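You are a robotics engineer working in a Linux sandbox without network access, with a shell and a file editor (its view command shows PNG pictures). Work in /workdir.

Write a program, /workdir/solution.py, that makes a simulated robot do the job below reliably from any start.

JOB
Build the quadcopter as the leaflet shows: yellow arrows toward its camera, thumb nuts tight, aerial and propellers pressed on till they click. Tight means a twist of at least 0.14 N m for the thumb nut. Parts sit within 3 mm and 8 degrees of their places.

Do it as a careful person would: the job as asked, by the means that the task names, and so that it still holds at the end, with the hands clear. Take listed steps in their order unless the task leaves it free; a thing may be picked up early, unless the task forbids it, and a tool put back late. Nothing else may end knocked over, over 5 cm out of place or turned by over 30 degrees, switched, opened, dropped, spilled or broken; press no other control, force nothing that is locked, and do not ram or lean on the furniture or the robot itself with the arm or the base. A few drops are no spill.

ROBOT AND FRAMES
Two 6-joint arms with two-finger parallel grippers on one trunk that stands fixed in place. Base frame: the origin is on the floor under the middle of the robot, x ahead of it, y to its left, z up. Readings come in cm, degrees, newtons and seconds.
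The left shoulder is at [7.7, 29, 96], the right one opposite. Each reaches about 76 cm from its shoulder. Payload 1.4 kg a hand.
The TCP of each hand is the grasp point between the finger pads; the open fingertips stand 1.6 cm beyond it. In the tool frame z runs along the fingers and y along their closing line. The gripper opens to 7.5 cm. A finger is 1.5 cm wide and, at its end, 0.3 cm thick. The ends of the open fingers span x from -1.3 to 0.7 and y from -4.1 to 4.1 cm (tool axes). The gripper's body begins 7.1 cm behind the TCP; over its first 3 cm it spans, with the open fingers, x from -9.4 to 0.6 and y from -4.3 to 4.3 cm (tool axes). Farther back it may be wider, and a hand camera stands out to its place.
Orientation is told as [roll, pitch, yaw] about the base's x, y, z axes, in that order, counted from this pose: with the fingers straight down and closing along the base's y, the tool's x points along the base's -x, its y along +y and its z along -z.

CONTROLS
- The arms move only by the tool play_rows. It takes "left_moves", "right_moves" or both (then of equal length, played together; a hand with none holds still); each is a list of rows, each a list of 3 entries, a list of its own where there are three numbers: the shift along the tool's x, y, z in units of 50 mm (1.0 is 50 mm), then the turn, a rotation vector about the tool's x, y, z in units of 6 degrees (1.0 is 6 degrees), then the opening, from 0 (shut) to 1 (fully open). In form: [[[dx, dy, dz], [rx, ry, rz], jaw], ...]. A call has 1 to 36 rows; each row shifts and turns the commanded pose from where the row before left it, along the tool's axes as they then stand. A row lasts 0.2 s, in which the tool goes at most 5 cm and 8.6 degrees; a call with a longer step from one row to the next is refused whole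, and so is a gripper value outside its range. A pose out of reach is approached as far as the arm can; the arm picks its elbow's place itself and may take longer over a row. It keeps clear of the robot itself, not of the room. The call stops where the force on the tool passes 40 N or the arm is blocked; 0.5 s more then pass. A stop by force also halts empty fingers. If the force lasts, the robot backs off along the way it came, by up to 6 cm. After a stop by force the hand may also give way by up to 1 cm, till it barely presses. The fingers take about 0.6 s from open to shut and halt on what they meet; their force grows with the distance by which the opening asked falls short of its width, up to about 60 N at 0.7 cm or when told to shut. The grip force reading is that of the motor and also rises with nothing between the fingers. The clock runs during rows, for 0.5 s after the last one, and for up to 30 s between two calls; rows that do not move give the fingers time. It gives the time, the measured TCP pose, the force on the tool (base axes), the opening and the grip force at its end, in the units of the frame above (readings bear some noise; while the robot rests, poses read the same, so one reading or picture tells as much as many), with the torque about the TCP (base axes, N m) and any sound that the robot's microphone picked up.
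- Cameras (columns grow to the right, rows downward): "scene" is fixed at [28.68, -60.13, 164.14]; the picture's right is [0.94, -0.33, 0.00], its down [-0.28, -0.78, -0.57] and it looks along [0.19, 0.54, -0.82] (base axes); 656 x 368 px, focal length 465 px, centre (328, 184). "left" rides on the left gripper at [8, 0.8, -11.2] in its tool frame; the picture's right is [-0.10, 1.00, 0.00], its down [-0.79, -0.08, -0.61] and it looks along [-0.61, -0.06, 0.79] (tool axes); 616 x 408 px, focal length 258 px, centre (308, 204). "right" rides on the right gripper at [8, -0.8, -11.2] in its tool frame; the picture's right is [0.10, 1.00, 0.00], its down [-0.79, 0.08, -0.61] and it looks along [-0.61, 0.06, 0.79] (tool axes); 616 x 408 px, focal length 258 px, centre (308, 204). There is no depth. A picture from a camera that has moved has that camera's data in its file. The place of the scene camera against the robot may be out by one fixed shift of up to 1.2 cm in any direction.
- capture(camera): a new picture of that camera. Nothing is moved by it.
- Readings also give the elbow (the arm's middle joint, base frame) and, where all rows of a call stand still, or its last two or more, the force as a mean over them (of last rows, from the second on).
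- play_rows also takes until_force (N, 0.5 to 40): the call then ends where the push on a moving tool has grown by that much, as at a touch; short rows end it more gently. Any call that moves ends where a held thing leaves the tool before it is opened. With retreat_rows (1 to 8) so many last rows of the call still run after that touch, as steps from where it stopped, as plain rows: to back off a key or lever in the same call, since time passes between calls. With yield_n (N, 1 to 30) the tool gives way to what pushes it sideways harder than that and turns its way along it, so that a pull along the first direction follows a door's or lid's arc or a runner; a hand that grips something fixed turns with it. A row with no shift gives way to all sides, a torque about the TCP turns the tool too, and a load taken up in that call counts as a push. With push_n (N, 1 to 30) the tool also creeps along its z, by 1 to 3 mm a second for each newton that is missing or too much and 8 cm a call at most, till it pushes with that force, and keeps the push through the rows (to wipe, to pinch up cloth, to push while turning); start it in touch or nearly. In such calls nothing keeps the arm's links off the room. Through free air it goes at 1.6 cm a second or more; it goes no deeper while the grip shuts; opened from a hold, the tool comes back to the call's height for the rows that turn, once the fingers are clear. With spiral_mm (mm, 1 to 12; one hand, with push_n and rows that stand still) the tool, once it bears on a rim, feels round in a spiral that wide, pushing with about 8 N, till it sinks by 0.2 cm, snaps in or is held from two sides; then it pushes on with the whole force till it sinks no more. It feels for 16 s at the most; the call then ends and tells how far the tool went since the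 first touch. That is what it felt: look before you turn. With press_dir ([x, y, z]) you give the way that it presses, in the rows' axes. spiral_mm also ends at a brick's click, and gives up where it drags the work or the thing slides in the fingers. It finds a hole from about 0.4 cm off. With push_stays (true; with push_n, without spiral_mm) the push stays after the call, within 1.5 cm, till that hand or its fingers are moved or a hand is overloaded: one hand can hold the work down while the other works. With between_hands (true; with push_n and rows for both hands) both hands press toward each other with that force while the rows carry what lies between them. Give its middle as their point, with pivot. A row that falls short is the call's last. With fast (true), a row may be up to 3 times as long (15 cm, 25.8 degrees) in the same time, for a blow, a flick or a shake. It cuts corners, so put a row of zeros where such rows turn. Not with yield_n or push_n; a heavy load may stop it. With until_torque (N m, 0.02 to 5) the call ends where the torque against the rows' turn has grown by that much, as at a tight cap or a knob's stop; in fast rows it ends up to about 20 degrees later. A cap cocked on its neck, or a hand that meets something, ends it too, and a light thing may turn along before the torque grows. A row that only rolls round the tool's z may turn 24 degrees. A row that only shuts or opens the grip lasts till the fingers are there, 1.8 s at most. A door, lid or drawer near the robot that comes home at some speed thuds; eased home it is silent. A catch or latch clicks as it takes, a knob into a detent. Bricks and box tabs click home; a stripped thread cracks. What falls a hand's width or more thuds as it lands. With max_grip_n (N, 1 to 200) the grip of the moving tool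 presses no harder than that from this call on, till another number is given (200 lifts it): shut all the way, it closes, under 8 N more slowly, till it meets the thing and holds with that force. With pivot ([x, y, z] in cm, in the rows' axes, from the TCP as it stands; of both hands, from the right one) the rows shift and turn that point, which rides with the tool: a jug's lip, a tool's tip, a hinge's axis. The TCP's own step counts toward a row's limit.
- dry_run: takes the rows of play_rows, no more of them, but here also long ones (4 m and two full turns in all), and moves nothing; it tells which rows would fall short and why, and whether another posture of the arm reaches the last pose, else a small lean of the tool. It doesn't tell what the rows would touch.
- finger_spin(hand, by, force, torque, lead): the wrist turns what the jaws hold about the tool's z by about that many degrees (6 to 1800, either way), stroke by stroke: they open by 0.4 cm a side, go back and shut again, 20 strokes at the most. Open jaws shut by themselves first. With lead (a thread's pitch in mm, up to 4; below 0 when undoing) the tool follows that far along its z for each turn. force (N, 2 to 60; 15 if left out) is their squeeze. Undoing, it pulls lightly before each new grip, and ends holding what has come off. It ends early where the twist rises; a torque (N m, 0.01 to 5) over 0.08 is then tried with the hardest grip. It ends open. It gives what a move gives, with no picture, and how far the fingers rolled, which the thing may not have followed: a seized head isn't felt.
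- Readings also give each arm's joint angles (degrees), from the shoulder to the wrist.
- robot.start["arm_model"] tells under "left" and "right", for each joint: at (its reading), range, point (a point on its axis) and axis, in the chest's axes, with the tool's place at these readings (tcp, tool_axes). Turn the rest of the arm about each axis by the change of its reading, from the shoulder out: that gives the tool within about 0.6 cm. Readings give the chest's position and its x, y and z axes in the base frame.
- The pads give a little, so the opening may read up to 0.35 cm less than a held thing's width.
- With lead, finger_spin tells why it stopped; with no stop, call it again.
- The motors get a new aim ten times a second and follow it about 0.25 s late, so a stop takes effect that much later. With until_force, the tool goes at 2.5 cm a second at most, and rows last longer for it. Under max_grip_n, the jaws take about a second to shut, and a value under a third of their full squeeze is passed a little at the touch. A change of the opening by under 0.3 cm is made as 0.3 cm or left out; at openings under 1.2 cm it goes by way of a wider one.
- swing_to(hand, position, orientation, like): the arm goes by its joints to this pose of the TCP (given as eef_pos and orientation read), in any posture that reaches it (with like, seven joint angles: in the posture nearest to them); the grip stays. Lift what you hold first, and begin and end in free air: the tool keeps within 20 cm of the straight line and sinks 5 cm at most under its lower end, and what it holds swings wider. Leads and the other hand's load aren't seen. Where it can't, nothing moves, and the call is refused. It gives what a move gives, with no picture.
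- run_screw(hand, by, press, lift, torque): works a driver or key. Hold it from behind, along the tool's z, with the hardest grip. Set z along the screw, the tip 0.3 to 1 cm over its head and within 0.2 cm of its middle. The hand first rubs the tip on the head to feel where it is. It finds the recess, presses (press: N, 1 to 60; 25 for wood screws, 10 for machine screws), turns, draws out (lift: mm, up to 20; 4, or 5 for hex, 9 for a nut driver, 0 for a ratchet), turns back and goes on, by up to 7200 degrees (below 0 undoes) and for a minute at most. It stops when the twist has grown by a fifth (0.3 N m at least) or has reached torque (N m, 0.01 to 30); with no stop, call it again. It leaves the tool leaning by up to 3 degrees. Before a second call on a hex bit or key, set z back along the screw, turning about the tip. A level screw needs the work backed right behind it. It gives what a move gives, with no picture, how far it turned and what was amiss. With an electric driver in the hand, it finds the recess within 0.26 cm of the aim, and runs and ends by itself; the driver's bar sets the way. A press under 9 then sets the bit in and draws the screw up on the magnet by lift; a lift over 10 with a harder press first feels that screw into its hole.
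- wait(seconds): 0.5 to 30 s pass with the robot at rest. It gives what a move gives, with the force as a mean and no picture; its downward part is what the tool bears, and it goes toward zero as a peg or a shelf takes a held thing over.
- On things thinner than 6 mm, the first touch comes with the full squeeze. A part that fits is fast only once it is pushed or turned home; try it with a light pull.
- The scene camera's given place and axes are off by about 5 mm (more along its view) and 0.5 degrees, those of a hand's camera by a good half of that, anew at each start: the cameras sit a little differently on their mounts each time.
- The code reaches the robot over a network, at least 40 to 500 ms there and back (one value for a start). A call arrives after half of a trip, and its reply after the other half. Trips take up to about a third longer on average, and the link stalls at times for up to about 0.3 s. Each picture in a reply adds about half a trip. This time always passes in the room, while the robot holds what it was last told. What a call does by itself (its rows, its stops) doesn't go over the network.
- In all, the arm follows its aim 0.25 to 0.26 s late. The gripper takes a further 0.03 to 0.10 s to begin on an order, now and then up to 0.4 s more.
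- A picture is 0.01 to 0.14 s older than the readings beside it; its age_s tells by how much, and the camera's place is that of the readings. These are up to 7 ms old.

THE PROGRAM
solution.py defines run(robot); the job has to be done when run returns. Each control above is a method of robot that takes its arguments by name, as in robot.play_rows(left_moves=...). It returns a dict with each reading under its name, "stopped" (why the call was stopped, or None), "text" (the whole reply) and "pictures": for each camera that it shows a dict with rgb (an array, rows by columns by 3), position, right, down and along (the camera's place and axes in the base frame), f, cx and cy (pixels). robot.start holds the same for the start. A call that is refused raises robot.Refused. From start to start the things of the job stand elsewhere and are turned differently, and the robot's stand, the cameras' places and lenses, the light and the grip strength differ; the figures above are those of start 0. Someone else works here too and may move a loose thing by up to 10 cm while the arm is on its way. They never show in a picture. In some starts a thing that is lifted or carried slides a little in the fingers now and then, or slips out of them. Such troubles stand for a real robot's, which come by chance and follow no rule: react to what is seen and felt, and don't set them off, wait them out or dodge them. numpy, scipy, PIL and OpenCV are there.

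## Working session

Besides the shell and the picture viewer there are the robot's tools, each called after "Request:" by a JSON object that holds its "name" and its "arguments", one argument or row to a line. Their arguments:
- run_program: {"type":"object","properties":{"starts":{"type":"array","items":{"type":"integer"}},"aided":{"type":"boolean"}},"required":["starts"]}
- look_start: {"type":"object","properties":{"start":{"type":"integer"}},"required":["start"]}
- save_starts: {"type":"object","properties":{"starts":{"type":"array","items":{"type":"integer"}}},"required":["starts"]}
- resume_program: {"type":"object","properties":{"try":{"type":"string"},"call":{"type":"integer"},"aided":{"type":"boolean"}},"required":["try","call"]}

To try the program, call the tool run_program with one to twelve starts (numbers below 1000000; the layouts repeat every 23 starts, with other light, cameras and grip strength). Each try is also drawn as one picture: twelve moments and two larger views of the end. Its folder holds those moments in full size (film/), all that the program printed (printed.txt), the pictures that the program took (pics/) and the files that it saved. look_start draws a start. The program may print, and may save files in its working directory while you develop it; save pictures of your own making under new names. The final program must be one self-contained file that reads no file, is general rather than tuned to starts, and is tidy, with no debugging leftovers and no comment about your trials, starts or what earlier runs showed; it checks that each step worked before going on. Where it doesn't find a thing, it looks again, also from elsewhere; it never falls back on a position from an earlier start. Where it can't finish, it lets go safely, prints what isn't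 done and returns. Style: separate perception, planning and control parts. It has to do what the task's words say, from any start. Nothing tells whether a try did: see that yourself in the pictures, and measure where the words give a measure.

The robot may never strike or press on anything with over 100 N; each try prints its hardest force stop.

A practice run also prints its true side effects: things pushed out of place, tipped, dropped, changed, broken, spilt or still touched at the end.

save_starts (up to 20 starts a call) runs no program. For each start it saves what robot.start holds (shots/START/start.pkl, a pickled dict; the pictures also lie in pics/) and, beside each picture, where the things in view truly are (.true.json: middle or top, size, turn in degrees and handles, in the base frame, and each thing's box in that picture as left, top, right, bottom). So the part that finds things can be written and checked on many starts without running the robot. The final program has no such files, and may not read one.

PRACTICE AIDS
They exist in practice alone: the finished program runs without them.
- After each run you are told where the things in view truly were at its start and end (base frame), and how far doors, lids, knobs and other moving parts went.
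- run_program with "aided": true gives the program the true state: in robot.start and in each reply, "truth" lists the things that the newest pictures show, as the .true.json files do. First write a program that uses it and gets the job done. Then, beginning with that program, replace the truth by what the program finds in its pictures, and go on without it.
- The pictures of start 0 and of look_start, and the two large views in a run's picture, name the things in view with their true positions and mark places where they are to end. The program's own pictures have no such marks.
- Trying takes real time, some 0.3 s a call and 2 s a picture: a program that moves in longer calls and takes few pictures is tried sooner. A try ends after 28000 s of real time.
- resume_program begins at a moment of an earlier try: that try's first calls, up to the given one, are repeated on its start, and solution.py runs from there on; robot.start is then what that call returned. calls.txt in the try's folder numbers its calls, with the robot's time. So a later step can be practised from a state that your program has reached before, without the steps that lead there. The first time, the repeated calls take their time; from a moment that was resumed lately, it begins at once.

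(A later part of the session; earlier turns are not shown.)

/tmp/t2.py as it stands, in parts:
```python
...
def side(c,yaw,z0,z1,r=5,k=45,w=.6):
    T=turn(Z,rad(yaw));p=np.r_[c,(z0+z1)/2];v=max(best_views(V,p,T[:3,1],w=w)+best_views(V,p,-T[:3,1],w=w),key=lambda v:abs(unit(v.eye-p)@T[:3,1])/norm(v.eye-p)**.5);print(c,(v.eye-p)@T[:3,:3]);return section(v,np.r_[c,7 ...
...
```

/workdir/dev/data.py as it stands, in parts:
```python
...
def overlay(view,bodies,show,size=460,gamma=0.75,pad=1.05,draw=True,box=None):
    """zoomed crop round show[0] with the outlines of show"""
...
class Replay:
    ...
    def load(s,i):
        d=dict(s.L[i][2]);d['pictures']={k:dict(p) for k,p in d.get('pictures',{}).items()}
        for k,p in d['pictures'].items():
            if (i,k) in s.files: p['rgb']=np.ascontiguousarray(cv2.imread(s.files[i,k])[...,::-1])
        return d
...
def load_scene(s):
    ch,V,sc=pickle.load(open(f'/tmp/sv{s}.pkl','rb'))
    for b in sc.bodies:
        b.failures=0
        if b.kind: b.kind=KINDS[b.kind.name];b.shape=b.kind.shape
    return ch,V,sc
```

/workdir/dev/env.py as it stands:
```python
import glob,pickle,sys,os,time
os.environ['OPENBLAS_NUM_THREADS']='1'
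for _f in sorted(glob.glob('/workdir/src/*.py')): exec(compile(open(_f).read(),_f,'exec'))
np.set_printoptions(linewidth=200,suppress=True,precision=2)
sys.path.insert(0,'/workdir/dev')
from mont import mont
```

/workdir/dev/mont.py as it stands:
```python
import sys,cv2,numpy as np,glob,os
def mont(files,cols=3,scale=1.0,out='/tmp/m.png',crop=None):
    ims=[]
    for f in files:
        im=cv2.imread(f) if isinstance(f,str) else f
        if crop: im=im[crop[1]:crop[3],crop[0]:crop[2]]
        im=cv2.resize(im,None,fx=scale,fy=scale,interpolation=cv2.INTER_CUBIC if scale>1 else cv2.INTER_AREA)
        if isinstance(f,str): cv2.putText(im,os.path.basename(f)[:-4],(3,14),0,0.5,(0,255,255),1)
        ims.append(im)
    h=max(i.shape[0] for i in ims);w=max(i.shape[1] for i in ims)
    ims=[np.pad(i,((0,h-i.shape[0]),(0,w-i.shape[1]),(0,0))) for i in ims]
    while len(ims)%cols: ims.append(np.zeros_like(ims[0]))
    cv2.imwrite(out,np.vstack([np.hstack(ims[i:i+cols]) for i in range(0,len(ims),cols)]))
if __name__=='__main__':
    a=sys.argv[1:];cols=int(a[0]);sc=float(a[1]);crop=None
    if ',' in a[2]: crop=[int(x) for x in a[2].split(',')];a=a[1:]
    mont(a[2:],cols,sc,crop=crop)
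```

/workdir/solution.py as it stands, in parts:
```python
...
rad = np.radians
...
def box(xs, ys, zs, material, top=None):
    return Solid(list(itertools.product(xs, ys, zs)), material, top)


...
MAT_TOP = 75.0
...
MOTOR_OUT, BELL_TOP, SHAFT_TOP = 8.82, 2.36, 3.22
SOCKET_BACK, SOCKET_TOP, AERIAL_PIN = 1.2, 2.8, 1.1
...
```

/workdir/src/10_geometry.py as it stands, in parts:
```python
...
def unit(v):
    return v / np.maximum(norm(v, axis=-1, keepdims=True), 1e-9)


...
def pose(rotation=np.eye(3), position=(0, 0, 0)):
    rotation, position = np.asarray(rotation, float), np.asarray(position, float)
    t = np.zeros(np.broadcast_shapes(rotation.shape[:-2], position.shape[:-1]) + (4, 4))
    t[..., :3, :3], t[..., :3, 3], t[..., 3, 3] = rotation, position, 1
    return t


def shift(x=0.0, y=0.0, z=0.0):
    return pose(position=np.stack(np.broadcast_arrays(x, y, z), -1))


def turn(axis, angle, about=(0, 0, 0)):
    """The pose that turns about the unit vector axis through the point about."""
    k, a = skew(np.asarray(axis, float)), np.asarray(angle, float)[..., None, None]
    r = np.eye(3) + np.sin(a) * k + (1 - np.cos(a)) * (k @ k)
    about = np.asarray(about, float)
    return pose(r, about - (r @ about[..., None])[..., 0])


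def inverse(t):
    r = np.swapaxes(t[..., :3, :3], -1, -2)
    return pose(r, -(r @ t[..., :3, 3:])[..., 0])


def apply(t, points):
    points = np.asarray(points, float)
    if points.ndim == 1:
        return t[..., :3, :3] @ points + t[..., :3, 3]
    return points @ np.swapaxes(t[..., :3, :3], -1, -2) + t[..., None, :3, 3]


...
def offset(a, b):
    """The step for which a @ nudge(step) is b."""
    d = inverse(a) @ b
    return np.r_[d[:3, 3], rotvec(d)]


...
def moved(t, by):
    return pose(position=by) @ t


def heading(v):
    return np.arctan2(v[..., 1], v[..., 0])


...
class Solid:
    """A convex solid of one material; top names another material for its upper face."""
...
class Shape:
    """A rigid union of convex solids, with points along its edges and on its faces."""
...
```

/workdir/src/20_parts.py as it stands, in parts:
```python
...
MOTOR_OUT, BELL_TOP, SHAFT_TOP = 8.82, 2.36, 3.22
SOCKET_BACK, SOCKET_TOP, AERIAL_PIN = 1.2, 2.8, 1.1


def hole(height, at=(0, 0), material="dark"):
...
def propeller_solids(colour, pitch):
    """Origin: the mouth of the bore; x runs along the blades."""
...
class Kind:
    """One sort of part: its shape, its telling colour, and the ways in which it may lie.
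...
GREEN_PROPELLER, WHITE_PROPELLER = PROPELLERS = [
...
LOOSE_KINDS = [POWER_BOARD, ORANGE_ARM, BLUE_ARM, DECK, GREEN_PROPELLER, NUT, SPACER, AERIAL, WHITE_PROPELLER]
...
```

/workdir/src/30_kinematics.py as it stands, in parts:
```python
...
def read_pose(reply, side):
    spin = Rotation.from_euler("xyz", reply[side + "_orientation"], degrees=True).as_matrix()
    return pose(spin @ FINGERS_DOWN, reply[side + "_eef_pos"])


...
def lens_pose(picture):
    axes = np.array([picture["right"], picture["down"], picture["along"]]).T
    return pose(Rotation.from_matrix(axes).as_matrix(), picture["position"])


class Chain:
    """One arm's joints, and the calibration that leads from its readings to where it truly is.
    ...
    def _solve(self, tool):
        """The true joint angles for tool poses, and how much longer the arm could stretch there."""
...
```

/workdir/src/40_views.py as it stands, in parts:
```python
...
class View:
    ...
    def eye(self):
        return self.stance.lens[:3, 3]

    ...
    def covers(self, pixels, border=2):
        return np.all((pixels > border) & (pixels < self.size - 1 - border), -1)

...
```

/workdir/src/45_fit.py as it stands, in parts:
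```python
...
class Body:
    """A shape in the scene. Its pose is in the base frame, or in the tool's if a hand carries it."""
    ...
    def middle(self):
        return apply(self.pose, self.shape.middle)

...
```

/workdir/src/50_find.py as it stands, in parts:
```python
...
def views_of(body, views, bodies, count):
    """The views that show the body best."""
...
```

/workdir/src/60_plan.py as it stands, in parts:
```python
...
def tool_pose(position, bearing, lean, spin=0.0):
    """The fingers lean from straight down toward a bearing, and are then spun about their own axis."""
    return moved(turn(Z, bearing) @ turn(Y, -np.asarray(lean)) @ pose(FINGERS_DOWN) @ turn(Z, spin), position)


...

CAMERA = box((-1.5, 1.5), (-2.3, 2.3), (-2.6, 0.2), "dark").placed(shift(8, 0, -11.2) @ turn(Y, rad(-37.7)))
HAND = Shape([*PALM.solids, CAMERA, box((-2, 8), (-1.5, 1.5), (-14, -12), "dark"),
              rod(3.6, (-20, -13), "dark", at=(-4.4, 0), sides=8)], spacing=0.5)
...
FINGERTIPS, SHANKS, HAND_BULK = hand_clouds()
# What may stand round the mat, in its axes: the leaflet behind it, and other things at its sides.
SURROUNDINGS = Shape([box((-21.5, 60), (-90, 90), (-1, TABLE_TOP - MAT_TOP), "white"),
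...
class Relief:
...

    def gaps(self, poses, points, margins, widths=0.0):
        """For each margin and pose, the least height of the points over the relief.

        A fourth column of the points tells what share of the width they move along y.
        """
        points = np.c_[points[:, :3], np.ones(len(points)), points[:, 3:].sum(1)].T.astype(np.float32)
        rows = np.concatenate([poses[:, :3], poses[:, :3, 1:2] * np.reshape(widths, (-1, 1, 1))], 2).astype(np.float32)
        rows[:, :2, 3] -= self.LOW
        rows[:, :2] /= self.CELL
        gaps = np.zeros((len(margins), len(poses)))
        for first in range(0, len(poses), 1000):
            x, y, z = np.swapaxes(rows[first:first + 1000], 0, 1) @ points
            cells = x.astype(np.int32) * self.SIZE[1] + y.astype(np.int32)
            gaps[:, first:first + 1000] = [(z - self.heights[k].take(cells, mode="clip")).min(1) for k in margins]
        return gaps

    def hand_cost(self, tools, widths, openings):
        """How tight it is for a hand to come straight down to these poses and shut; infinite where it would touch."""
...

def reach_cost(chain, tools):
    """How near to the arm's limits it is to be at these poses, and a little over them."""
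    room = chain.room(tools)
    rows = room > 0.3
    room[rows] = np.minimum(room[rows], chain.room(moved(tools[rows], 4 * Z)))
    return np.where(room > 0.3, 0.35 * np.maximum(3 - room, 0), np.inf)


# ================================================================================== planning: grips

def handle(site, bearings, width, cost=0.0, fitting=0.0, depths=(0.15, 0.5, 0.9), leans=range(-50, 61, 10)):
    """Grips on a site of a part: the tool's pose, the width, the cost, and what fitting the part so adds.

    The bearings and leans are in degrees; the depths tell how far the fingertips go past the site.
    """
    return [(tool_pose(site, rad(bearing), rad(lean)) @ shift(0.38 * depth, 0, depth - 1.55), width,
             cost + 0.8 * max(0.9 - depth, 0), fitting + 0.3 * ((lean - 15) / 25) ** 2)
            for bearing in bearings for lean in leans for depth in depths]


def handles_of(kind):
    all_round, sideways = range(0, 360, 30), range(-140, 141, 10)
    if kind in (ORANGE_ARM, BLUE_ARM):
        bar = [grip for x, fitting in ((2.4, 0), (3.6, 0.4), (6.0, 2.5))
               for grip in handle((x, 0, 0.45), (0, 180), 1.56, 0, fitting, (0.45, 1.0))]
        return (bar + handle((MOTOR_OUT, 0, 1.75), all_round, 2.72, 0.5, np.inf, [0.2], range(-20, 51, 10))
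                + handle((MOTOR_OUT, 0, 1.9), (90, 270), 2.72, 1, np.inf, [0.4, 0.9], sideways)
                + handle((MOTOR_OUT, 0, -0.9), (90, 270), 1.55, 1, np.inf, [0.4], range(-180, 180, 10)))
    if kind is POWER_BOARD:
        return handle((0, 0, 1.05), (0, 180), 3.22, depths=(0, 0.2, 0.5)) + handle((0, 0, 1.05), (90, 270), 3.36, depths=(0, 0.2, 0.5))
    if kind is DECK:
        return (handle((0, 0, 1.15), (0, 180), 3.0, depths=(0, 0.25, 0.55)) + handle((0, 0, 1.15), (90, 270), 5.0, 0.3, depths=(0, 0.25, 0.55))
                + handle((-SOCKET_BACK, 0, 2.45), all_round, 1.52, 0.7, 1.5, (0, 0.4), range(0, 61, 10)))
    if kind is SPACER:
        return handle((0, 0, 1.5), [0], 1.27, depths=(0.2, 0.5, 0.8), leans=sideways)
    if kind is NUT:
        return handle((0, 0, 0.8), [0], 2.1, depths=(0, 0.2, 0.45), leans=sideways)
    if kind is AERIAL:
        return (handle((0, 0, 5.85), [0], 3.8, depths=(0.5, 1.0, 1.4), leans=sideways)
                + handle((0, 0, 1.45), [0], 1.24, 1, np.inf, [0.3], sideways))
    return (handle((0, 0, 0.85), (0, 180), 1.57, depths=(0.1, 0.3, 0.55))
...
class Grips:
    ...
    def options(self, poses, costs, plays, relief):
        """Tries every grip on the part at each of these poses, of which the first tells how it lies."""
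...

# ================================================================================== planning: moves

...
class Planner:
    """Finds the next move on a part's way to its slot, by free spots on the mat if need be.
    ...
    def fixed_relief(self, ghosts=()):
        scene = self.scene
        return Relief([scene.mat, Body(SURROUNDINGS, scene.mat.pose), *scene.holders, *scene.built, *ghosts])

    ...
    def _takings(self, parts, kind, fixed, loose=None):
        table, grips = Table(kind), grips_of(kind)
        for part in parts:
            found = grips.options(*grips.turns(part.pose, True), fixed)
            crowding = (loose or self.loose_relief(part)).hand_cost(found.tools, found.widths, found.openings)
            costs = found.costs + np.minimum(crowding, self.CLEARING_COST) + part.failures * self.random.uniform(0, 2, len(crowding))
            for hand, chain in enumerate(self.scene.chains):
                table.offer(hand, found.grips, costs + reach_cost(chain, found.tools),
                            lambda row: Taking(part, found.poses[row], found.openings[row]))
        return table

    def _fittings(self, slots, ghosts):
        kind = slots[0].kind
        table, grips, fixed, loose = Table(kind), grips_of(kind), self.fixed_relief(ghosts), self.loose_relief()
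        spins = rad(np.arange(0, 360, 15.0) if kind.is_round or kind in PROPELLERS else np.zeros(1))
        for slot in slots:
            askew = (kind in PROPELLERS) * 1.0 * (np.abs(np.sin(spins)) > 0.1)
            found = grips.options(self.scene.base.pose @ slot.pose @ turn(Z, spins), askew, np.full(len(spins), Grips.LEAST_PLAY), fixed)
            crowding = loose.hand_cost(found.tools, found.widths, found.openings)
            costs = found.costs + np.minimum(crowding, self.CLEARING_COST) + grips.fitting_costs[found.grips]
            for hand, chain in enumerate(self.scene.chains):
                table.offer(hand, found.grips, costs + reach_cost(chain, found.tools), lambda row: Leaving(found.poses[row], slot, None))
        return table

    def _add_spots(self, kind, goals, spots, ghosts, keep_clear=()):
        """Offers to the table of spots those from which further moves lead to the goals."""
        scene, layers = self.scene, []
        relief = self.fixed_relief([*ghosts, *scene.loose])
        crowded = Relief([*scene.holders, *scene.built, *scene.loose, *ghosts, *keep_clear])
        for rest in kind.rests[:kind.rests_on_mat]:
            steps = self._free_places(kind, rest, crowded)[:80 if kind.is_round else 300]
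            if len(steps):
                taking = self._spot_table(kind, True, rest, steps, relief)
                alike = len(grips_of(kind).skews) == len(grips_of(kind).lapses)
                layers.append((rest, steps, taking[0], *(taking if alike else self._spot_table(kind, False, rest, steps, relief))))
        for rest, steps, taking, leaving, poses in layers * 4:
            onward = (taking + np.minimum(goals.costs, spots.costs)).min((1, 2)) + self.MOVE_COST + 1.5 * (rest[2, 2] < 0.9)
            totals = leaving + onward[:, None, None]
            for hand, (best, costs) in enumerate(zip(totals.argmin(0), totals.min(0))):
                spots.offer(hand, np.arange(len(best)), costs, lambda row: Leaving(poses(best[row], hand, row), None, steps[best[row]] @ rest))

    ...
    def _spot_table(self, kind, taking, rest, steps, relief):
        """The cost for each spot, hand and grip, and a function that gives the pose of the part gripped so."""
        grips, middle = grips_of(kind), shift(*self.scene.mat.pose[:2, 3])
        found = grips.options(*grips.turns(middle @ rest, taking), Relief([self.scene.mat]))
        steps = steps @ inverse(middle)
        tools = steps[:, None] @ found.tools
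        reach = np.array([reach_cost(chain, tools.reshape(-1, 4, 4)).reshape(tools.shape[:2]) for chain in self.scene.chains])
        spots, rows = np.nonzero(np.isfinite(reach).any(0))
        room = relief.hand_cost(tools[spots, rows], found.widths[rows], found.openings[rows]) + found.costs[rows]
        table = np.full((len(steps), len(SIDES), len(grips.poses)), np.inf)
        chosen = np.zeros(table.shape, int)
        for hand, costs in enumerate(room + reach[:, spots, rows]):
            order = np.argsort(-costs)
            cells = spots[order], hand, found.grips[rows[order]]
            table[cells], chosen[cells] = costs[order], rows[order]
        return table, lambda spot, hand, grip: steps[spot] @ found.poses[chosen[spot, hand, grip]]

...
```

View /tmp/m.png

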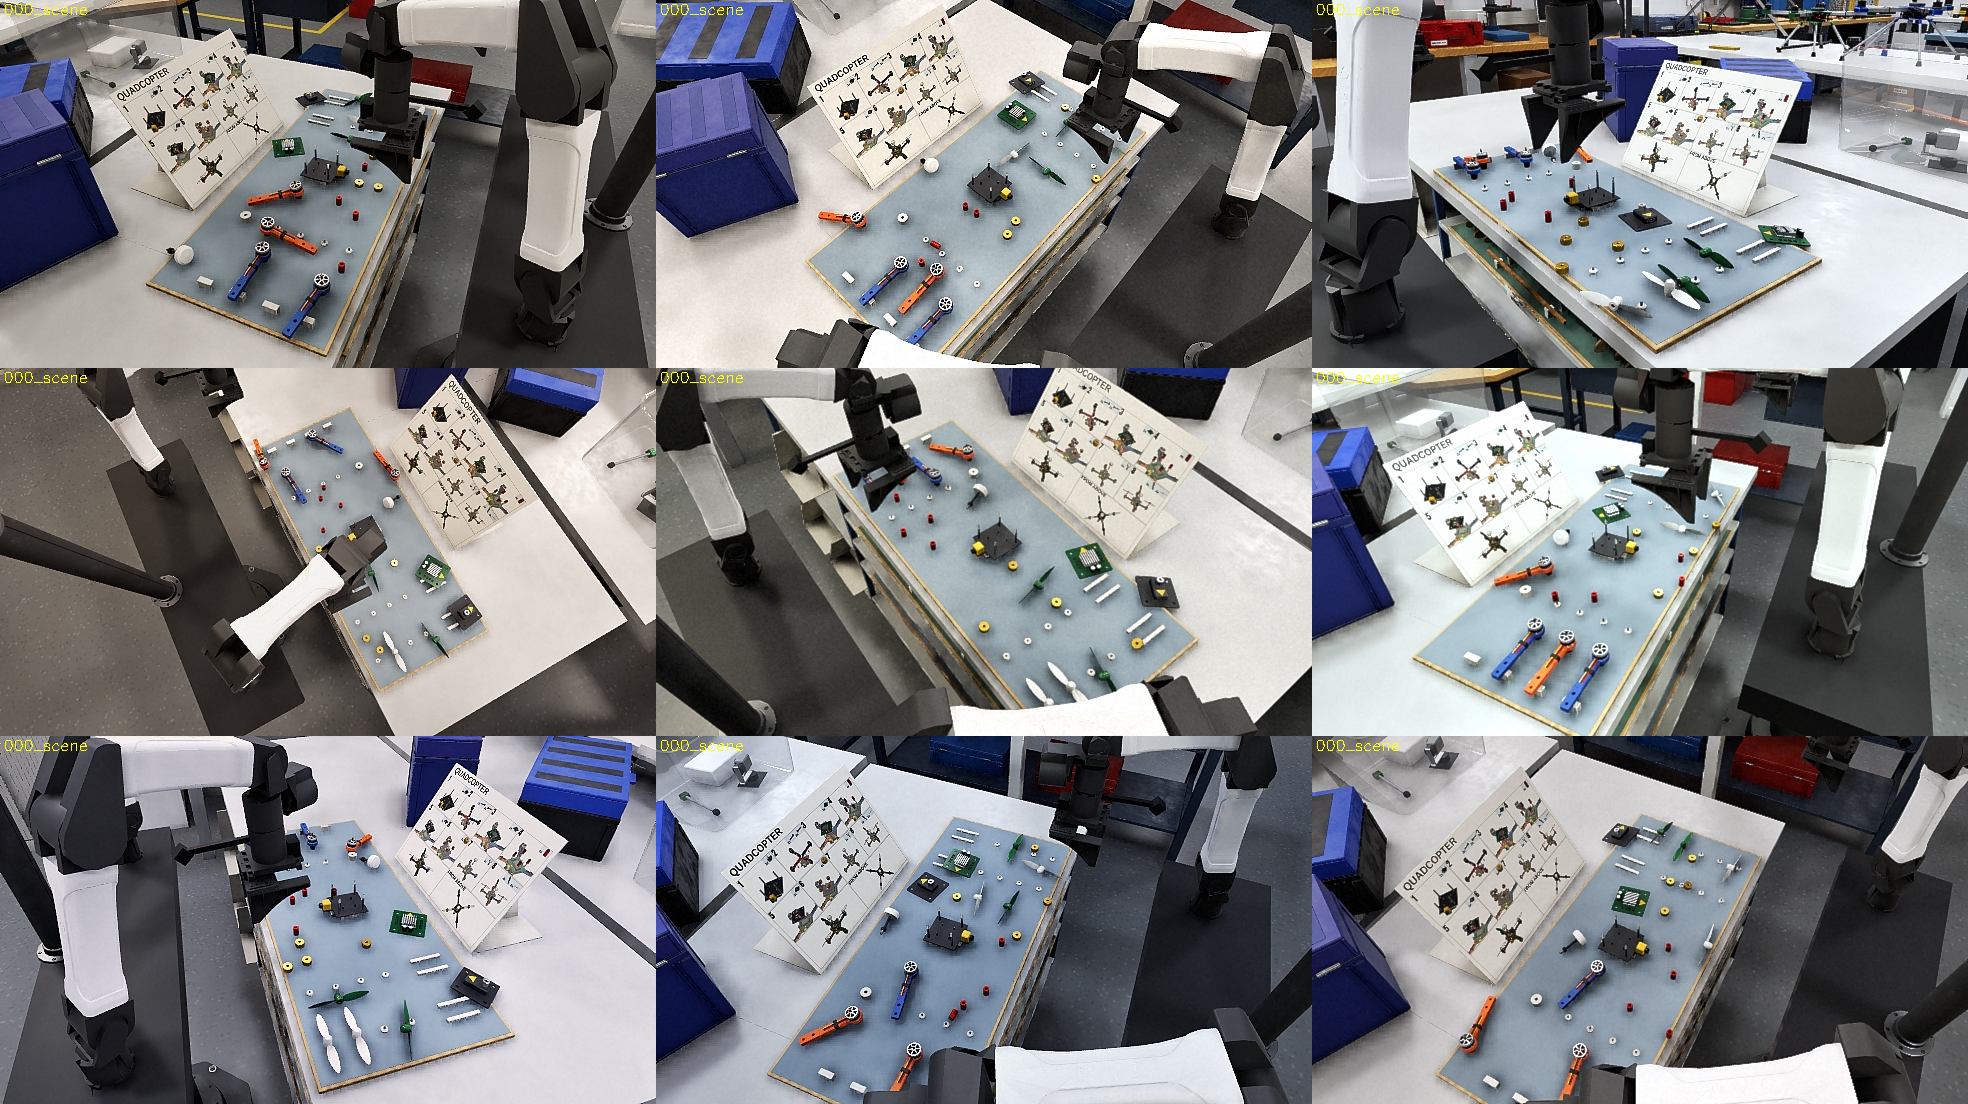

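```bash
cd /workdir; python3 - <<'E'
p='/workdir/src/60_plan.py';s=open(p).read()
a=s.index("# What may stand round");b=s.index("    def gaps(")
s=s[:a]+'''# What stands round the mat, in its axes: the table, the leaflet behind the mat, and room for other things.
SURROUNDINGS = Shape([box((-21.5, 40), (-60, 60), (-1, TABLE_TOP - MAT_TOP), "white"), box((29, 40), (-60, 60), (0, 30), "white"),
                      Solid([(x, y, z) for x, z in ((21.5, 0), (40, 0), (29, 28), (40, 28)) for y in (-20, 20)], "white"),
                      *(box((-21, 40), (56 * side, 60 * side), (0, 10), "white") for side in (1, -1))], spacing=20)


class Relief:
    """The heights of bodies on a grid, once for each of three margins round them."""
    CELL, MARGINS, LOW, SIZE = 0.1, (1, 4, 10), np.array([15, -80]), (950, 1600)

    def __init__(self, bodies):
        self.heights = np.zeros((len(self.MARGINS), *self.SIZE), np.float32)
        for body in bodies:
            (i, j), patch = self._patch(body.shape, body.pose.tobytes())
            field = self.heights[:, i:i + patch.shape[1], j:j + patch.shape[2]]
            np.maximum(field, patch[:, :field.shape[1], :field.shape[2]], out=field)

    @classmethod
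    @functools.lru_cache(200)
    def _patch(cls, shape, packed_pose):
        """The first cell and the heights of the piece of the grid that one body covers."""
        at = moved(np.frombuffer(packed_pose).reshape(4, 4), np.r_[-cls.LOW, 0])
        cells = apply(at, shape.corners)[:, :2] / cls.CELL
        first = np.maximum(cells.min(0) - max(cls.MARGINS) - 1, 0).astype(int)
        heights = np.zeros(np.maximum(cells.max(0) + max(cls.MARGINS) + 2 - first, 1).astype(int), np.float32)
        normals = shape.normals @ at[:3, :3].T
        planes = np.split(np.c_[normals, shape.levels + normals @ at[:3, 3]], shape.starts[1:])
        for solid, own in zip(shape.solids, planes):
            corners, own = apply(at, solid.corners), own[own[:, 2] > 0.15]
            outline = cv2.convexHull(np.round(8 * (corners[:, :2] / cls.CELL - first - 0.5))[:, ::-1].astype(np.int32))
            i, j = np.nonzero(cv2.fillConvexPoly(np.zeros(heights.shape, np.uint8), outline, 1, shift=3))
            tops = (own[:, 3] - (np.c_[i, j] + first + 0.5) * cls.CELL @ own[:, :2].T) / own[:, 2]
            heights[i, j] = np.maximum(heights[i, j], tops.min(1, initial=corners[:, 2].max()))
        discs = [cv2.getStructuringElement(cv2.MORPH_ELLIPSE, (2 * margin + 1,) * 2) for margin in cls.MARGINS]
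        return first, np.array([cv2.dilate(heights, disc) for disc in discs])

'''+s[b:]
s=s.replace('box((-2, 8), (-1.5, 1.5), (-14, -12), "dark")','box((-2, 8.5), (-0.8, 0.8), (-13.3, -11.7), "dark")').replace("(-2.3, 2.3), (-2.6, 0.2)","(-2.2, 2.2), (-2.6, 0.2)")
a=s.index("def reach_cost");b=s.index("# ================================================================================== planning: moves")
s=s[:a]+'''def reach_cost(chain, tools):
    """How near to the arm's limits it is to be at these poses, and a little over them."""
    room = chain.room(tools)
    rows = room > 0.2
    room[rows] = np.minimum(room[rows], chain.room(moved(tools[rows], 3 * Z)) + 0.2)
    return np.where(room > 0.2, 0.35 * np.maximum(3 - room, 0), np.inf)


# ================================================================================== planning: grips

# A way to hold a part: the tool's pose and the point between the pads in the part's axes, the width
# there, the cost, and what it adds to the cost to fit the part with this grip.
Grip = collections.namedtuple("Grip", "pose site width cost fitting")
LEANS = [-45, -40, -30, -20, -10, 0, 10, 20, 30, 35, 40, 45, 50, 55]


def handle(site, bearings, width, depths, leans=LEANS, cost=0.0, fitting=0.0, axes=np.eye(4)):
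    """Grips on a site of a part, from bearings and with leans in degrees, and with the fingertips so far past it."""
    return [Grip(moved(axes @ tool_pose((0, 0, 0), rad(bearing), rad(lean)), site) @ shift(0.38 * max(depth, 0), 0, depth - 1.55),
                 site, width, cost + 1.2 * (max(depths) - depth), fitting + 0.3 * ((lean - 15) / 25) ** 2)
            for bearing in bearings for lean in leans for depth in depths]


def end_handle(site, width, depths, cost):
    """Grips that shut along a part's z while it lies on its side."""
    return [grip for side in (1, -1) for grip in handle(site, (0, 180), width, depths, LEANS, cost, np.inf, turn(X, side * np.pi / 2))]


def handles_of(kind):
    along, across, all_round, over = (0, 180), (90, 270), range(0, 360, 30), range(-140, 141, 5)
    if kind in (ORANGE_ARM, BLUE_ARM):
        return [*(grip for x, fitting in ((2.4, 0), (3.6, 0.4), (6.0, 2.5)) for grip in handle((x, 0, 0.45), along, 1.56, (0.45, 1.0), fitting=fitting)),
                *handle((-1, 0, 0.6), along, 1.62, (0.1, 0.4), cost=2, fitting=np.inf),
                *handle((MOTOR_OUT, 0, 1.75), all_round, 2.72, [0.2], LEANS[3:], 0.7, np.inf),
                *handle((MOTOR_OUT, 0, 1.9), across, 2.72, (0.4, 0.9), over[::2], 1, np.inf),
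                *handle((MOTOR_OUT, 0, -0.9), across, 1.55, [0.4], range(-180, 180, 10), 1, np.inf)]
    if kind is POWER_BOARD:
        return [grip for bearing, width in zip(range(0, 360, 90), (3.22, 3.36) * 2) for back, cost in ((0, 0), (1.0, 0.7))
                for grip in handle(apply(turn(Z, rad(bearing)), (-back, 0, 1.05)), [bearing], width, (-0.1, 0.15, 0.5), cost=cost)]
    if kind is DECK:
        return [*(grip for x in (0, -1.5, 1.5) for grip in handle((x, 0, 1.15), along, 3.0, (0, 0.25, 0.55), cost=0.5 * abs(x))),
                *handle((0, 0, 1.15), across, 5.0, (0, 0.25, 0.55), cost=0.3),
                *handle((-SOCKET_BACK, 0, 2.45), all_round, 1.52, (-0.1, 0.35), LEANS[5:] + [60], 0.8, 1.5)]
    if kind is SPACER:
        return handle((0, 0, 1.5), [0], 1.27, (0.2, 0.5, 0.8), over)
    if kind is NUT:
        return handle((0, 0, 0.8), [0], 2.1, (0, 0.2, 0.45), over)
    if kind is AERIAL:
        return [*handle((0, 0, 5.85), [0], 3.8, (0.5, 1.0, 1.4), over), *handle((0, 0, 1.45), [0], 1.24, (-0.1, 0.3), over, 1, np.inf),
                *handle((0, 0, 3.2), [0], 0.6, [0.4], over, 1.2, np.inf), *end_handle((0, 1.2, 6.03), 1.49, (0.1, 0.5), 1.2)]
    return [*handle((0, 0, 0.85), along, 1.57, (0.1, 0.3, 0.55)),
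            *handle((0, 0, 1.35), across, 1.57, (-0.2, 0, 0.2, 0.4), range(-100, 101, 5), 0.5, 2.5),
            *end_handle((0, 0, 1), 2.0, (-0.1, 0.3), 1),
            *(grip for x in (-2.3, 2.3) for grip in end_handle((x, 0, 0.54), 0.2, (-0.1, 0.3), 2.5))]


# Rows of grips that can be used: the gripped part's pose, the grip's number, and the hand's pose, width and opening.
Options = collections.namedtuple("Options", "poses grips tools widths openings costs")


class Grips:
    """The ways of holding one kind of part. Its twins are the turns that leave it as it is."""
    PLAY, LEAST_PLAY = 0.45, 0.25

    def __init__(self, kind):
        self.kind = kind
        self.poses, self.sites, self.widths, self.costs, self.fitting = map(np.array, zip(*handles_of(kind)))
        spins = turn(Z, rad(np.arange(0, 360, 15.0)))
        self.twins = (kind.symmetries[:, None] @ spins).reshape(-1, 4, 4) if kind.is_round else kind.symmetries

    def at(self, poses, costs=0.0, play=PLAY):
        """The grips from above on the part at each of these poses."""
        tools = poses[:, None] @ self.poses
        turns, grips = np.nonzero((tools[..., 2, 2] < -0.4) & (np.abs(tools[..., 2, 1]) < 0.6))
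        costs = np.broadcast_to(costs, len(poses))[turns] + self.costs[grips]
        return Options(poses[turns], grips, tools[turns, grips], self.widths[grips], self.widths[grips] + 2 * play, costs)

    def loosely(self, at):
        """The grips on a part that lies so, with those that turn it a little as the fingers shut on it."""
        exact, rows = self.at(at @ self.twins), []
        sites, closing = apply(exact.poses, self.sites[exact.grips, None])[:, 0], exact.tools[:, :3, 1]
        slopes = np.arcsin(closing[:, 2])
        for levelling, twist, play in itertools.product((0, 1), rad([0, 12, -12, 24, -24, 33, -33]), (self.LEAST_PLAY, 0.5, 0.9, 1.4)):
            needed = (np.abs(slopes) > 0.04 * levelling - 1e-6) & (np.abs(slopes) < 0.5 + (1 - levelling)) & (play < 0.6 + 3 * abs(twist))
            step = turn(Z, twist, sites) @ turn(unit(np.cross(closing, Z)), -levelling * slopes, sites)
            costs = exact.costs + 4 * (abs(twist) + levelling * np.abs(slopes)) + 0.3 * (play > 0.6)
            option = Options(step @ exact.poses, exact.grips, step @ exact.tools, exact.widths, exact.widths + 2 * play, costs)
            rows.append([column[needed & (option.openings < 7.4)] for column in option])
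        return Options(*map(np.concatenate, zip(*rows)))

    def lapsing(self, at):
        """The grips that leave a part so, with those from which it still has to tip back to its rest."""
        tilts = rad([0, 10, -10, 20, -20] if self.kind in PROPELLERS and at[2, 2] > 0.9 else [0])
        poses = at @ self.twins[:, None] @ shift(z=0.85 * np.abs(np.sin(tilts))) @ turn(X, tilts)
        return self.at(poses.reshape(-1, 4, 4), np.tile(3 * np.abs(tilts), len(self.twins)))

    def usable(self, found, at, relief):
        """Those options in which the open hand gets past the relief, and past the part itself as it lies."""
        costs = found.costs + 3 * np.abs(found.tools[:, 2, 1])
        own = Relief([Body(self.kind.shape, at)])
        near, farther = own.gaps(found.tools, FINGERTIPS, (0, 1), found.openings)
        costs = np.where((near > 0.1) & (np.abs(found.tools[:, 2, 1]) < 0.45), costs + 0.6 * (farther < 0.1) + 2 * np.maximum(0.3 - near, 0), np.inf)
        rows = np.flatnonzero(np.isfinite(costs))
        costs[rows] += relief.hand_cost(found.tools[rows], found.widths[rows], found.openings[rows])
        rows = np.flatnonzero(np.isfinite(costs))
        costs[rows[own.gaps(found.tools[rows], SHANKS, [0], found.openings[rows])[0] < 0.1]] = np.inf
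        return Options(*(column[np.isfinite(costs)] for column in found._replace(costs=costs)))


grips_of = functools.cache(Grips)


'''+s[b:]
s=s.replace("found = grips.options(*grips.turns(part.pose, True), fixed)","found = grips.usable(grips.loosely(part.pose), part.pose, fixed)")
s=s.replace('''            found = grips.options(self.scene.base.pose @ slot.pose @ turn(Z, spins), askew, np.full(len(spins), Grips.LEAST_PLAY), fixed)''','''            at = self.scene.base.pose @ slot.pose
            found = grips.usable(grips.at(at @ turn(Z, spins), askew, Grips.LEAST_PLAY), at, fixed)''').replace("grips.fitting_costs[","grips.fitting[")
s=s.replace('''        found = grips.options(*grips.turns(middle @ rest, taking), Relief([self.scene.mat]))''','''        at = middle @ rest
        found = grips.usable(grips.at(at @ grips.twins) if taking else grips.lapsing(at), at, Relief([self.scene.mat]))''')
s=s.replace("alike = len(grips_of(kind).skews) == len(grips_of(kind).lapses)","alike = kind not in PROPELLERS or rest[2, 2] < 0.9")
open(p,'w').write(s)
E
cat > /tmp/q.py <<'E'
exec(open('/workdir/dev/env.py').read());exec(open('/workdir/dev/data.py').read())
f=lambda T:'(%.0f,%.0f,%.1f) L%.0f b%.0f'%(*T[:3,3],np.degrees(np.arctan2(-T[2,0],-T[2,2])),np.degrees(heading(np.cross(T[:3,1],Z))))
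for s in range(23):
    ch,V,sc=load_scene(s);del V
    sc.base.pose=shift(*sc.base.pose[:2,3],MAT_TOP+1.68)@turn(Z,heading(sc.base.pose[:3,0]))
    pl=Planner(sc);fx=pl.fixed_relief()
    for b in sc.loose:
        c=pl._takings([b],b.kind,fx,Relief([])).costs.min()
        if c>4.5:
            g=grips_of(b.kind);o=g.usable(g.loosely(b.pose),b.pose,fx);o2=g.usable(g.loosely(b.pose),b.pose,Relief([]))
            best=lambda o:'%.1f %s'%max([(c._solve(o.tools)[1].max(),f(o.tools[c._solve(o.tools)[1].argmax()])) for c in sc.chains]) if len(o.tools) else None
            print(s,b.kind.name,b.middle,'yaw %.0f tilt %.0f'%(np.degrees(heading(b.pose[:3,0])),np.degrees(np.arccos(b.pose[2,2]))),'base',sc.base.pose[:2,3],'cost %.1f'%c,len(o.tools),best(o),len(o2.tools),best(o2))
E
time python3 /tmp/q.py
```

```text
4 green propeller [ 55.12 -43.21  75.99] yaw 80 tilt 121 base [55.73 -7.11] cost inf 0 None 16 23.7 (53,-43,76.6) L-62 b-178
9 power board [ 76.59 -32.38  75.62] yaw 141 tilt 7 base [56.48  2.05] cost inf 1177 2.5 (76,-32,77.1) L-39 b174 3345 2.5 (76,-32,77.1) L-39 b174
16 controller deck [ 76.12 -19.53  76.24] yaw -127 tilt 7 base [56.23 11.7 ] cost 5.8 3457 3.2 (74,-21,77.3) L-41 b-161 11582 3.2 (74,-21,77.3) L-41 b-161
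17 white propeller [ 39.83 -23.    75.94] yaw -48 tilt 123 base [54.7  11.87] cost inf 0 None 14 -0.2 (41,-22,76.6) L59 b-150
21 aerial [75.24 -5.59 76.27] yaw -142 tilt 74 base [60.5  -7.96] cost 5.9 16863 1.1 (73,-8,78.4) L56 b32 46055 5.3 (73,-8,78.1) L-61 b-157
real	1m11.491s
user	1m10.243s
sys	0m1.139s
```

```bash
cd /workdir; cat > /tmp/o.py <<'E'
exec(open('/workdir/dev/env.py').read());exec(open('/workdir/dev/data.py').read())
ims=[]
for s,name,x in ((4,'green propeller',55.1),(17,'white propeller',39.8),(9,'power board',76.6),(20,'green propeller',54.9)):
    ch,V,sc=load_scene(s);b=min([b for b in sc.loose if b.kind.name==name],key=lambda b:abs(b.middle[0]-x))
    print(b.pose[:3],apply(b.pose,b.shape.corners)[:,2].min())
    vs=views_of(b,V,sc.bodies,3)
    ims+=[overlay(v,sc.bodies,[b],size=400,pad=0.7 if 'prop' in name else 1.1) for v in (vs*3)[:3]]
mont(ims,6)
E
python3 /tmp/o.py
```

```text
[[  0.17   0.53  -0.83  55.94]
 [  0.98  -0.01   0.19 -43.4 ]
 [  0.09  -0.85  -0.52  76.51]] 75.03129292372122
[[  0.66  -0.34   0.67  39.16]
 [ -0.74  -0.46   0.49 -23.49]
 [  0.14  -0.82  -0.55  76.48]] 74.97756433002436
[[ -0.77  -0.63   0.13  76.48]
 [  0.63  -0.78  -0.   -32.37]
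 [  0.1    0.08   0.99  74.8 ]] 74.07988264594742
[[  0.33   0.36  -0.87  55.8 ]
 [  0.94  -0.06   0.33 -30.88]
 [  0.06  -0.93  -0.36  76.28]] 75.01063866773934
```

View /tmp/m.png

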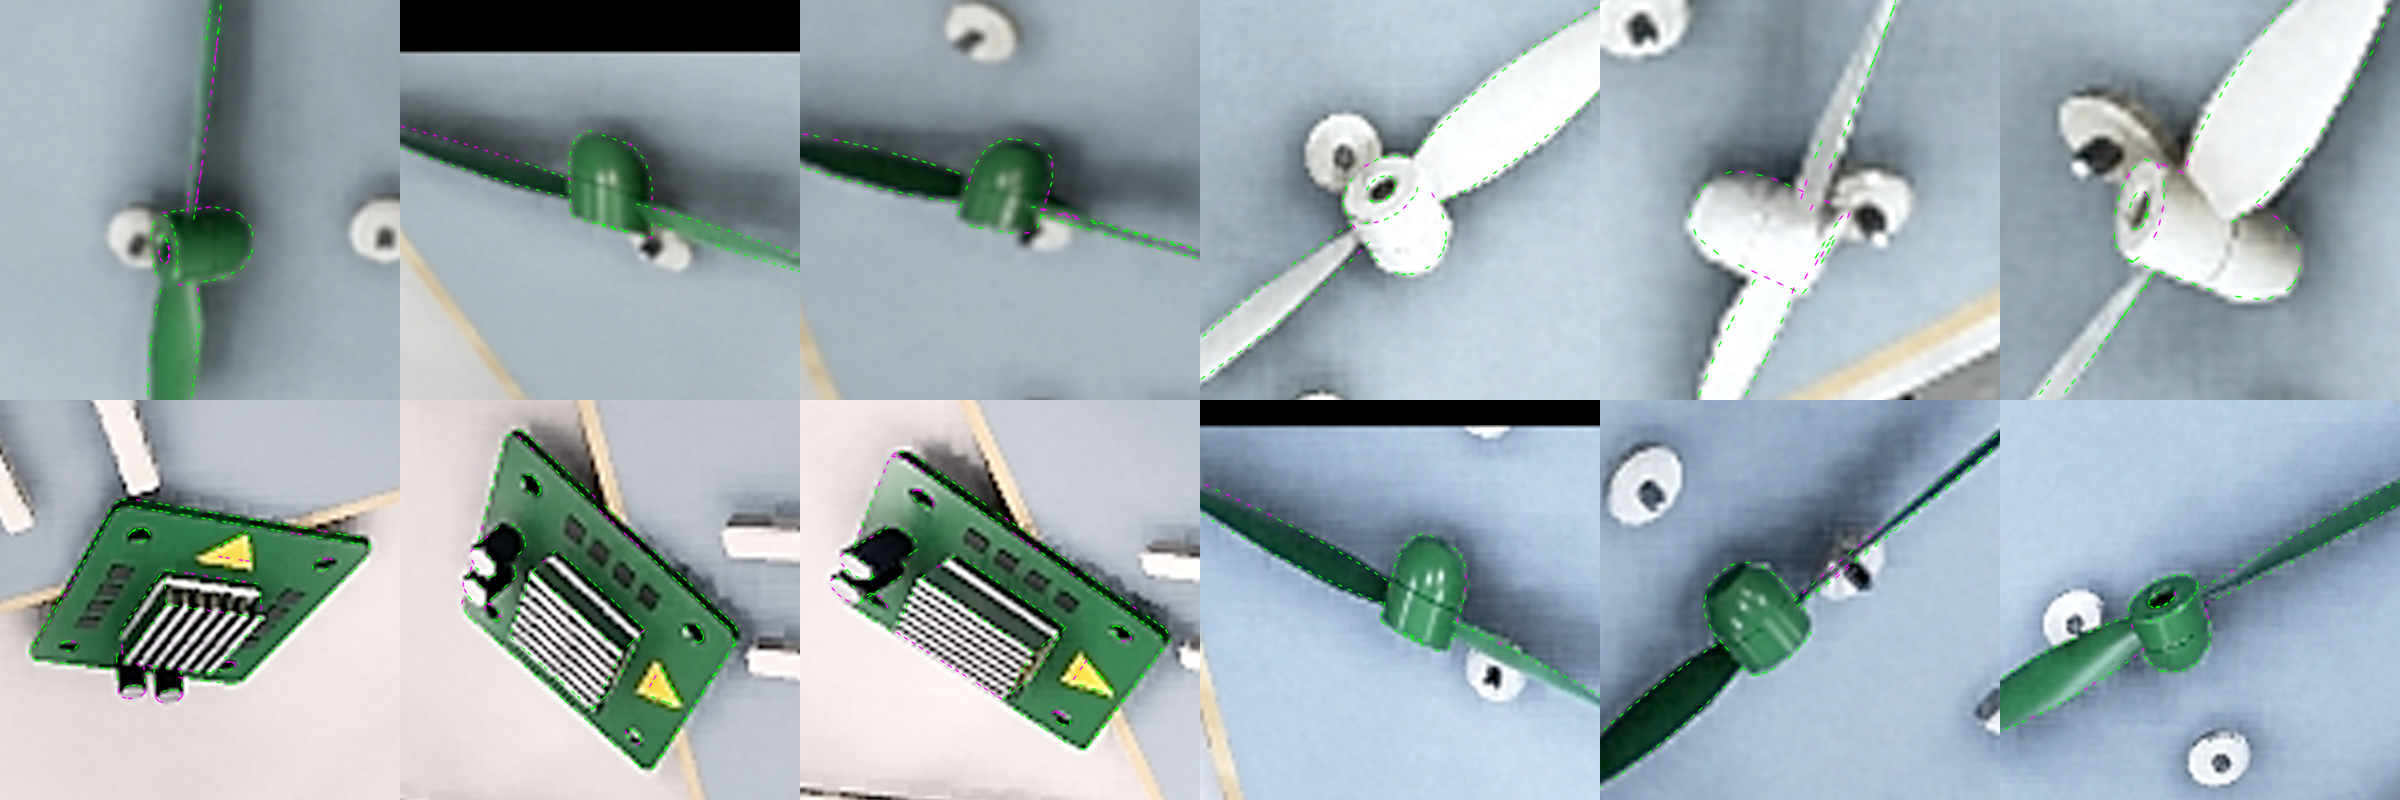

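```bash
cd /workdir; python3 - <<'E'
p='/workdir/src/60_plan.py';s=open(p).read()
s=s.replace('''def end_handle(site, width, depths, cost):
    """Grips that shut along a part's z while it lies on its side."""
    return [grip for side in (1, -1) for grip in handle(site, (0, 180), width, depths, LEANS, cost, np.inf, turn(X, side * np.pi / 2))]''','''def end_handle(site, width, depths, cost, pitch=0.0):
    """Grips that shut along a part's z, or so far off it, while it lies on its side."""
    return [grip for side in (1, -1) for grip in handle(site, (0, 180), width, depths, LEANS, cost, np.inf, turn(X, pitch + side * np.pi / 2))]''')
s=s.replace("*(grip for x in (-2.3, 2.3) for grip in end_handle((x, 0, 0.54), 0.2, (-0.1, 0.3), 2.5))]","*(grip for side in (1, -1) for grip in end_handle((2.6 * side, 0, 0.54), 0.2, (-0.1, 0.3), 2.5, side * BLADE_PITCH[kind.name]))]")
s=s.replace("45, 50, 55]","45, 50, 55, 60]").replace("LEANS[5:] + [60]","LEANS[5:]").replace("((0, 0), (1.0, 0.7))","((0, 0), (1.1, 0.7))")
open(p,'w').write(s)
p='/workdir/src/20_parts.py';s=open(p).read()
s=s.replace('''    Kind(colour + " propeller", propeller_solids(colour, pitch), colour, 2, [-Z, Y], (0, 0, 0.7), [turn(Z, np.pi)], rests_on_mat=2)
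    for colour, pitch in (("green", -0.31), ("white", 0.31))]''','''    Kind(name, propeller_solids(name.split()[0], pitch), name.split()[0], 2, [-Z, Y], (0, 0, 0.7), [turn(Z, np.pi)], rests_on_mat=2)
    for name, pitch in BLADE_PITCH.items()]''').replace("SOCKET_BACK, SOCKET_TOP, AERIAL_PIN = 1.2, 2.8, 1.1\n","SOCKET_BACK, SOCKET_TOP, AERIAL_PIN = 1.2, 2.8, 1.1\nBLADE_PITCH = {\"green propeller\": -0.31, \"white propeller\": 0.31}\n")
open(p,'w').write(s)
E
sed -i 's/for s in range(23)/for s in map(int,sys.argv[1:])/; s/c._solve(o.tools)\[1\]/SP(c,o.tools)/g' /tmp/q.py; sed -i '2a def SP(c,T):\n    j,sp=c._solve(T);return np.where(np.abs(j[:,5])<rad(115),sp,-99)' /tmp/q.py; python3 /tmp/q.py 4 9 17 16 21
```

```text
9 power board [ 76.59 -32.38  75.62] yaw 141 tilt 7 base [56.48  2.05] cost 4.9 1186 2.0 (74,-32,76.9) L54 b-6 3533 2.0 (74,-32,76.9) L54 b-6
16 controller deck [ 76.12 -19.53  76.24] yaw -127 tilt 7 base [56.23 11.7 ] cost 5.8 3463 0.5 (74,-21,77.1) L51 b19 11755 2.1 (74,-21,77.0) L56 b19
21 aerial [75.24 -5.59 76.27] yaw -142 tilt 74 base [60.5  -7.96] cost 5.9 17015 1.1 (73,-8,78.4) L56 b32 46765 2.6 (73,-9,77.4) L61 b32
```

```bash
cd /workdir; (python3 /tmp/p.py 0 1 2 3 4 5 6 7 8 9 10 11 > /tmp/p0.txt 2>&1 &) ; python3 /tmp/p.py 12 13 14 15 16 17 18 19 20 21 22 > /tmp/p1.txt 2>&1; sleep 25; cat /tmp/p0.txt /tmp/p1.txt
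```

```text
0 25s 26 or arm 7 |  board 2 | spacer 4 | r deck 1 | mb nut 4 | aerial 1 | peller 7 worst 10.4
1 21s 26 or arm 8 |  board 1 | spacer 4 | r deck 2 | mb nut 4 | aerial 1 | peller 6 worst 7.6
2 22s 26 or arm 6 |  board 2 | spacer 4 | r deck 1 | mb nut 4 | aerial 2 | peller 7 worst 7.6
3 25s 26 or arm 9 |  board 1 | spacer 4 | r deck 1 | mb nut 4 | aerial 1 | peller 6 worst 10.2
4 21s 24 or arm 6 |  board 2 | spacer 4 | r deck 1 | mb nut 4 | aerial 2 | peller 5 worst 11.5
5 23s 27 or arm 8 |  board 2 | spacer 4 | r deck 1 | mb nut 4 | aerial 1 | peller 7 worst 7.8
   fail 6 4 front left spacer [array([53.45, 12.59, 75.64])] pick [1.8] goal 1.1733350394112723
   fail 6 1 aerial [array([72.21, -2.91, 75.84])] pick [3.4] goal 0.708
6 20s 24 or arm 6 |  board 1 | spacer 4 | r deck 1 | mb nut 4 | aerial 1 | peller 7 worst 8.8
   fail 7 1 controller deck [array([ 74.9 , -30.25,  76.31])] pick [2.3] goal 1.1230787781995502
7 23s 24 or arm 6 |  board 1 | spacer 4 | r deck 1 | mb nut 4 | aerial 2 | peller 6 worst 8.8
8 18s 22 or arm 6 |  board 2 | spacer 4 | r deck 1 | mb nut 4 | aerial 1 | peller 4 worst 10.3
   fail 9 1 power board [array([ 76.59, -32.38,  75.62])] pick [12.9] goal 1.8049275314607052
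9 21s 24 or arm 6 |  board 1 | spacer 4 | r deck 1 | mb nut 5 | aerial 1 | peller 6 worst 8.4
10 22s 24 or arm 5 |  board 1 | spacer 4 | r deck 2 | mb nut 4 | aerial 2 | peller 6 worst 7.4
11 18s 27 or arm 10 |  board 1 | spacer 4 | r deck 2 | mb nut 4 | aerial 1 | peller 5 worst 9.0
12 21s 21 or arm 5 |  board 1 | spacer 4 | r deck 1 | mb nut 4 | aerial 1 | peller 5 worst 11.7
13 22s 25 or arm 6 |  board 2 | spacer 4 | r deck 1 | mb nut 4 | aerial 2 | peller 6 worst 9.0
14 19s 25 or arm 7 |  board 1 | spacer 4 | r deck 1 | mb nut 4 | aerial 1 | peller 7 worst 7.1
15 21s 25 or arm 6 |  board 3 | spacer 4 | r deck 1 | mb nut 4 | aerial 1 | peller 6 worst 8.8
16 22s 25 or arm 5 |  board 2 | spacer 4 | r deck 2 | mb nut 4 | aerial 2 | peller 6 worst 9.1
17 22s 24 or arm 5 |  board 1 | spacer 4 | r deck 1 | mb nut 4 | aerial 1 | peller 8 worst 7.4
18 24s 26 or arm 7 |  board 1 | spacer 4 | r deck 2 | mb nut 4 | aerial 1 | peller 7 worst 10.1
19 22s 24 or arm 5 |  board 1 | spacer 4 | r deck 2 | mb nut 4 | aerial 1 | peller 7 worst 6.7
20 20s 24 or arm 6 |  board 1 | spacer 4 | r deck 1 | mb nut 4 | aerial 2 | peller 6 worst 6.7
   fail 21 6 rear left blue motor arm [array([61.71, 10.42, 77.44])] pick [0.9] goal inf
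21 22s 26 or arm 6 |  board 1 | spacer 4 | r deck 2 | mb nut 4 | aerial 2 | peller 7 worst 8.3
22 22s 27 or arm 9 |  board 1 | spacer 4 | r deck 2 | mb nut 4 | aerial 1 | peller 6 worst 8.1
```

```bash
cd /workdir; python3 - <<'E'
exec(open('/workdir/dev/env.py').read())
for s in (0,5,13):
    L=pickle.load(open(glob.glob(f'runs/00[89]_start{s}')[0]+'/log.pkl','rb'));st=L[0][2];D=[];W=[]
    ch=Chain(st,'left')
    for n,kw,d in L[1:]:
        if n=='play_rows': last=d;W.append((kw['left_moves'][-1][2],d['left_width'],d['right_width']))
        elif 'left' in d['pictures']: D.append(offset(read_pose(last,'left'),lens_pose(d['pictures']['left'])@inverse(ch.mount)))
    D=np.array(D)*[10,10,10,57,57,57];print(D.mean(0),D.std(0),W[:5])
print(last['text'])
E
```

```text
[ 0.36 -0.18 -0.14 -0.    0.02  0.04] [0.35 0.18 0.15 0.04 0.04 0.03] [(1.0, 7.49, 7.49), (0.3, 2.2, 2.27), (0.0, 0.0, 0.0), (0.6, 4.46, 4.46), (1.0, 7.45, 7.45)]
[-0.1  -0.14 -0.    0.03  0.07  0.  ] [0.32 0.31 0.22 0.03 0.03 0.05] [(1.0, 7.5, 7.5), (0.3, 2.25, 2.25), (0.0, 0.0, 0.0), (0.6, 4.53, 4.55), (1.0, 7.5, 7.5)]
[ 0.08  0.13 -0.1   0.02 -0.02 -0.02] [0.27 0.26 0.16 0.06 0.07 0.03] [(1.0, 7.49, 7.49), (0.3, 2.21, 2.26), (0.0, 0.0, 0.0), (0.6, 4.5, 4.5), (1.0, 7.49, 7.49)]
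clock: 44.4
left_eef_pos: [60.07, 24.02, 92.55]
left_orientation: [15.6, 0.6, -120.0]
left_ft_force: [-2.5, 0.3, -0.8]
left_moment: [0.04, -0.02, 0.02]
left_width: 4.47
left_gripper_force: 0.0
left_joint angles: [9.1, 47.6, 0.0, 51.9, 65.7, 85.0, -110.3]
left_elbow: [27.19, 26.6, 113.81]
right_eef_pos: [60.05, -32.06, 92.58]
right_orientation: [0.6, -30.5, -30.5]
right_ft_force: [-12.2, -1.3, -2.9]
right_moment: [0.01, -0.05, 0.0]
right_width: 4.55
right_gripper_force: 0.0
right_joint angles: [0.2, 47.4, 0.0, 52.1, 53.3, 104.5, 27.0]
right_elbow: [27.4, -29.89, 113.9]
left joints allow a turn about the tool's z of: [0.0, -30.0]
right joints allow a turn about the tool's z of: [90.0, -150.0]
chest position: [-0.0, -0.0, 96.01]
chest axes: [[1.0, 0.0, 0.0], [0.0, 1.0, 0.0], [0.0, 0.0, 1.0]]
```

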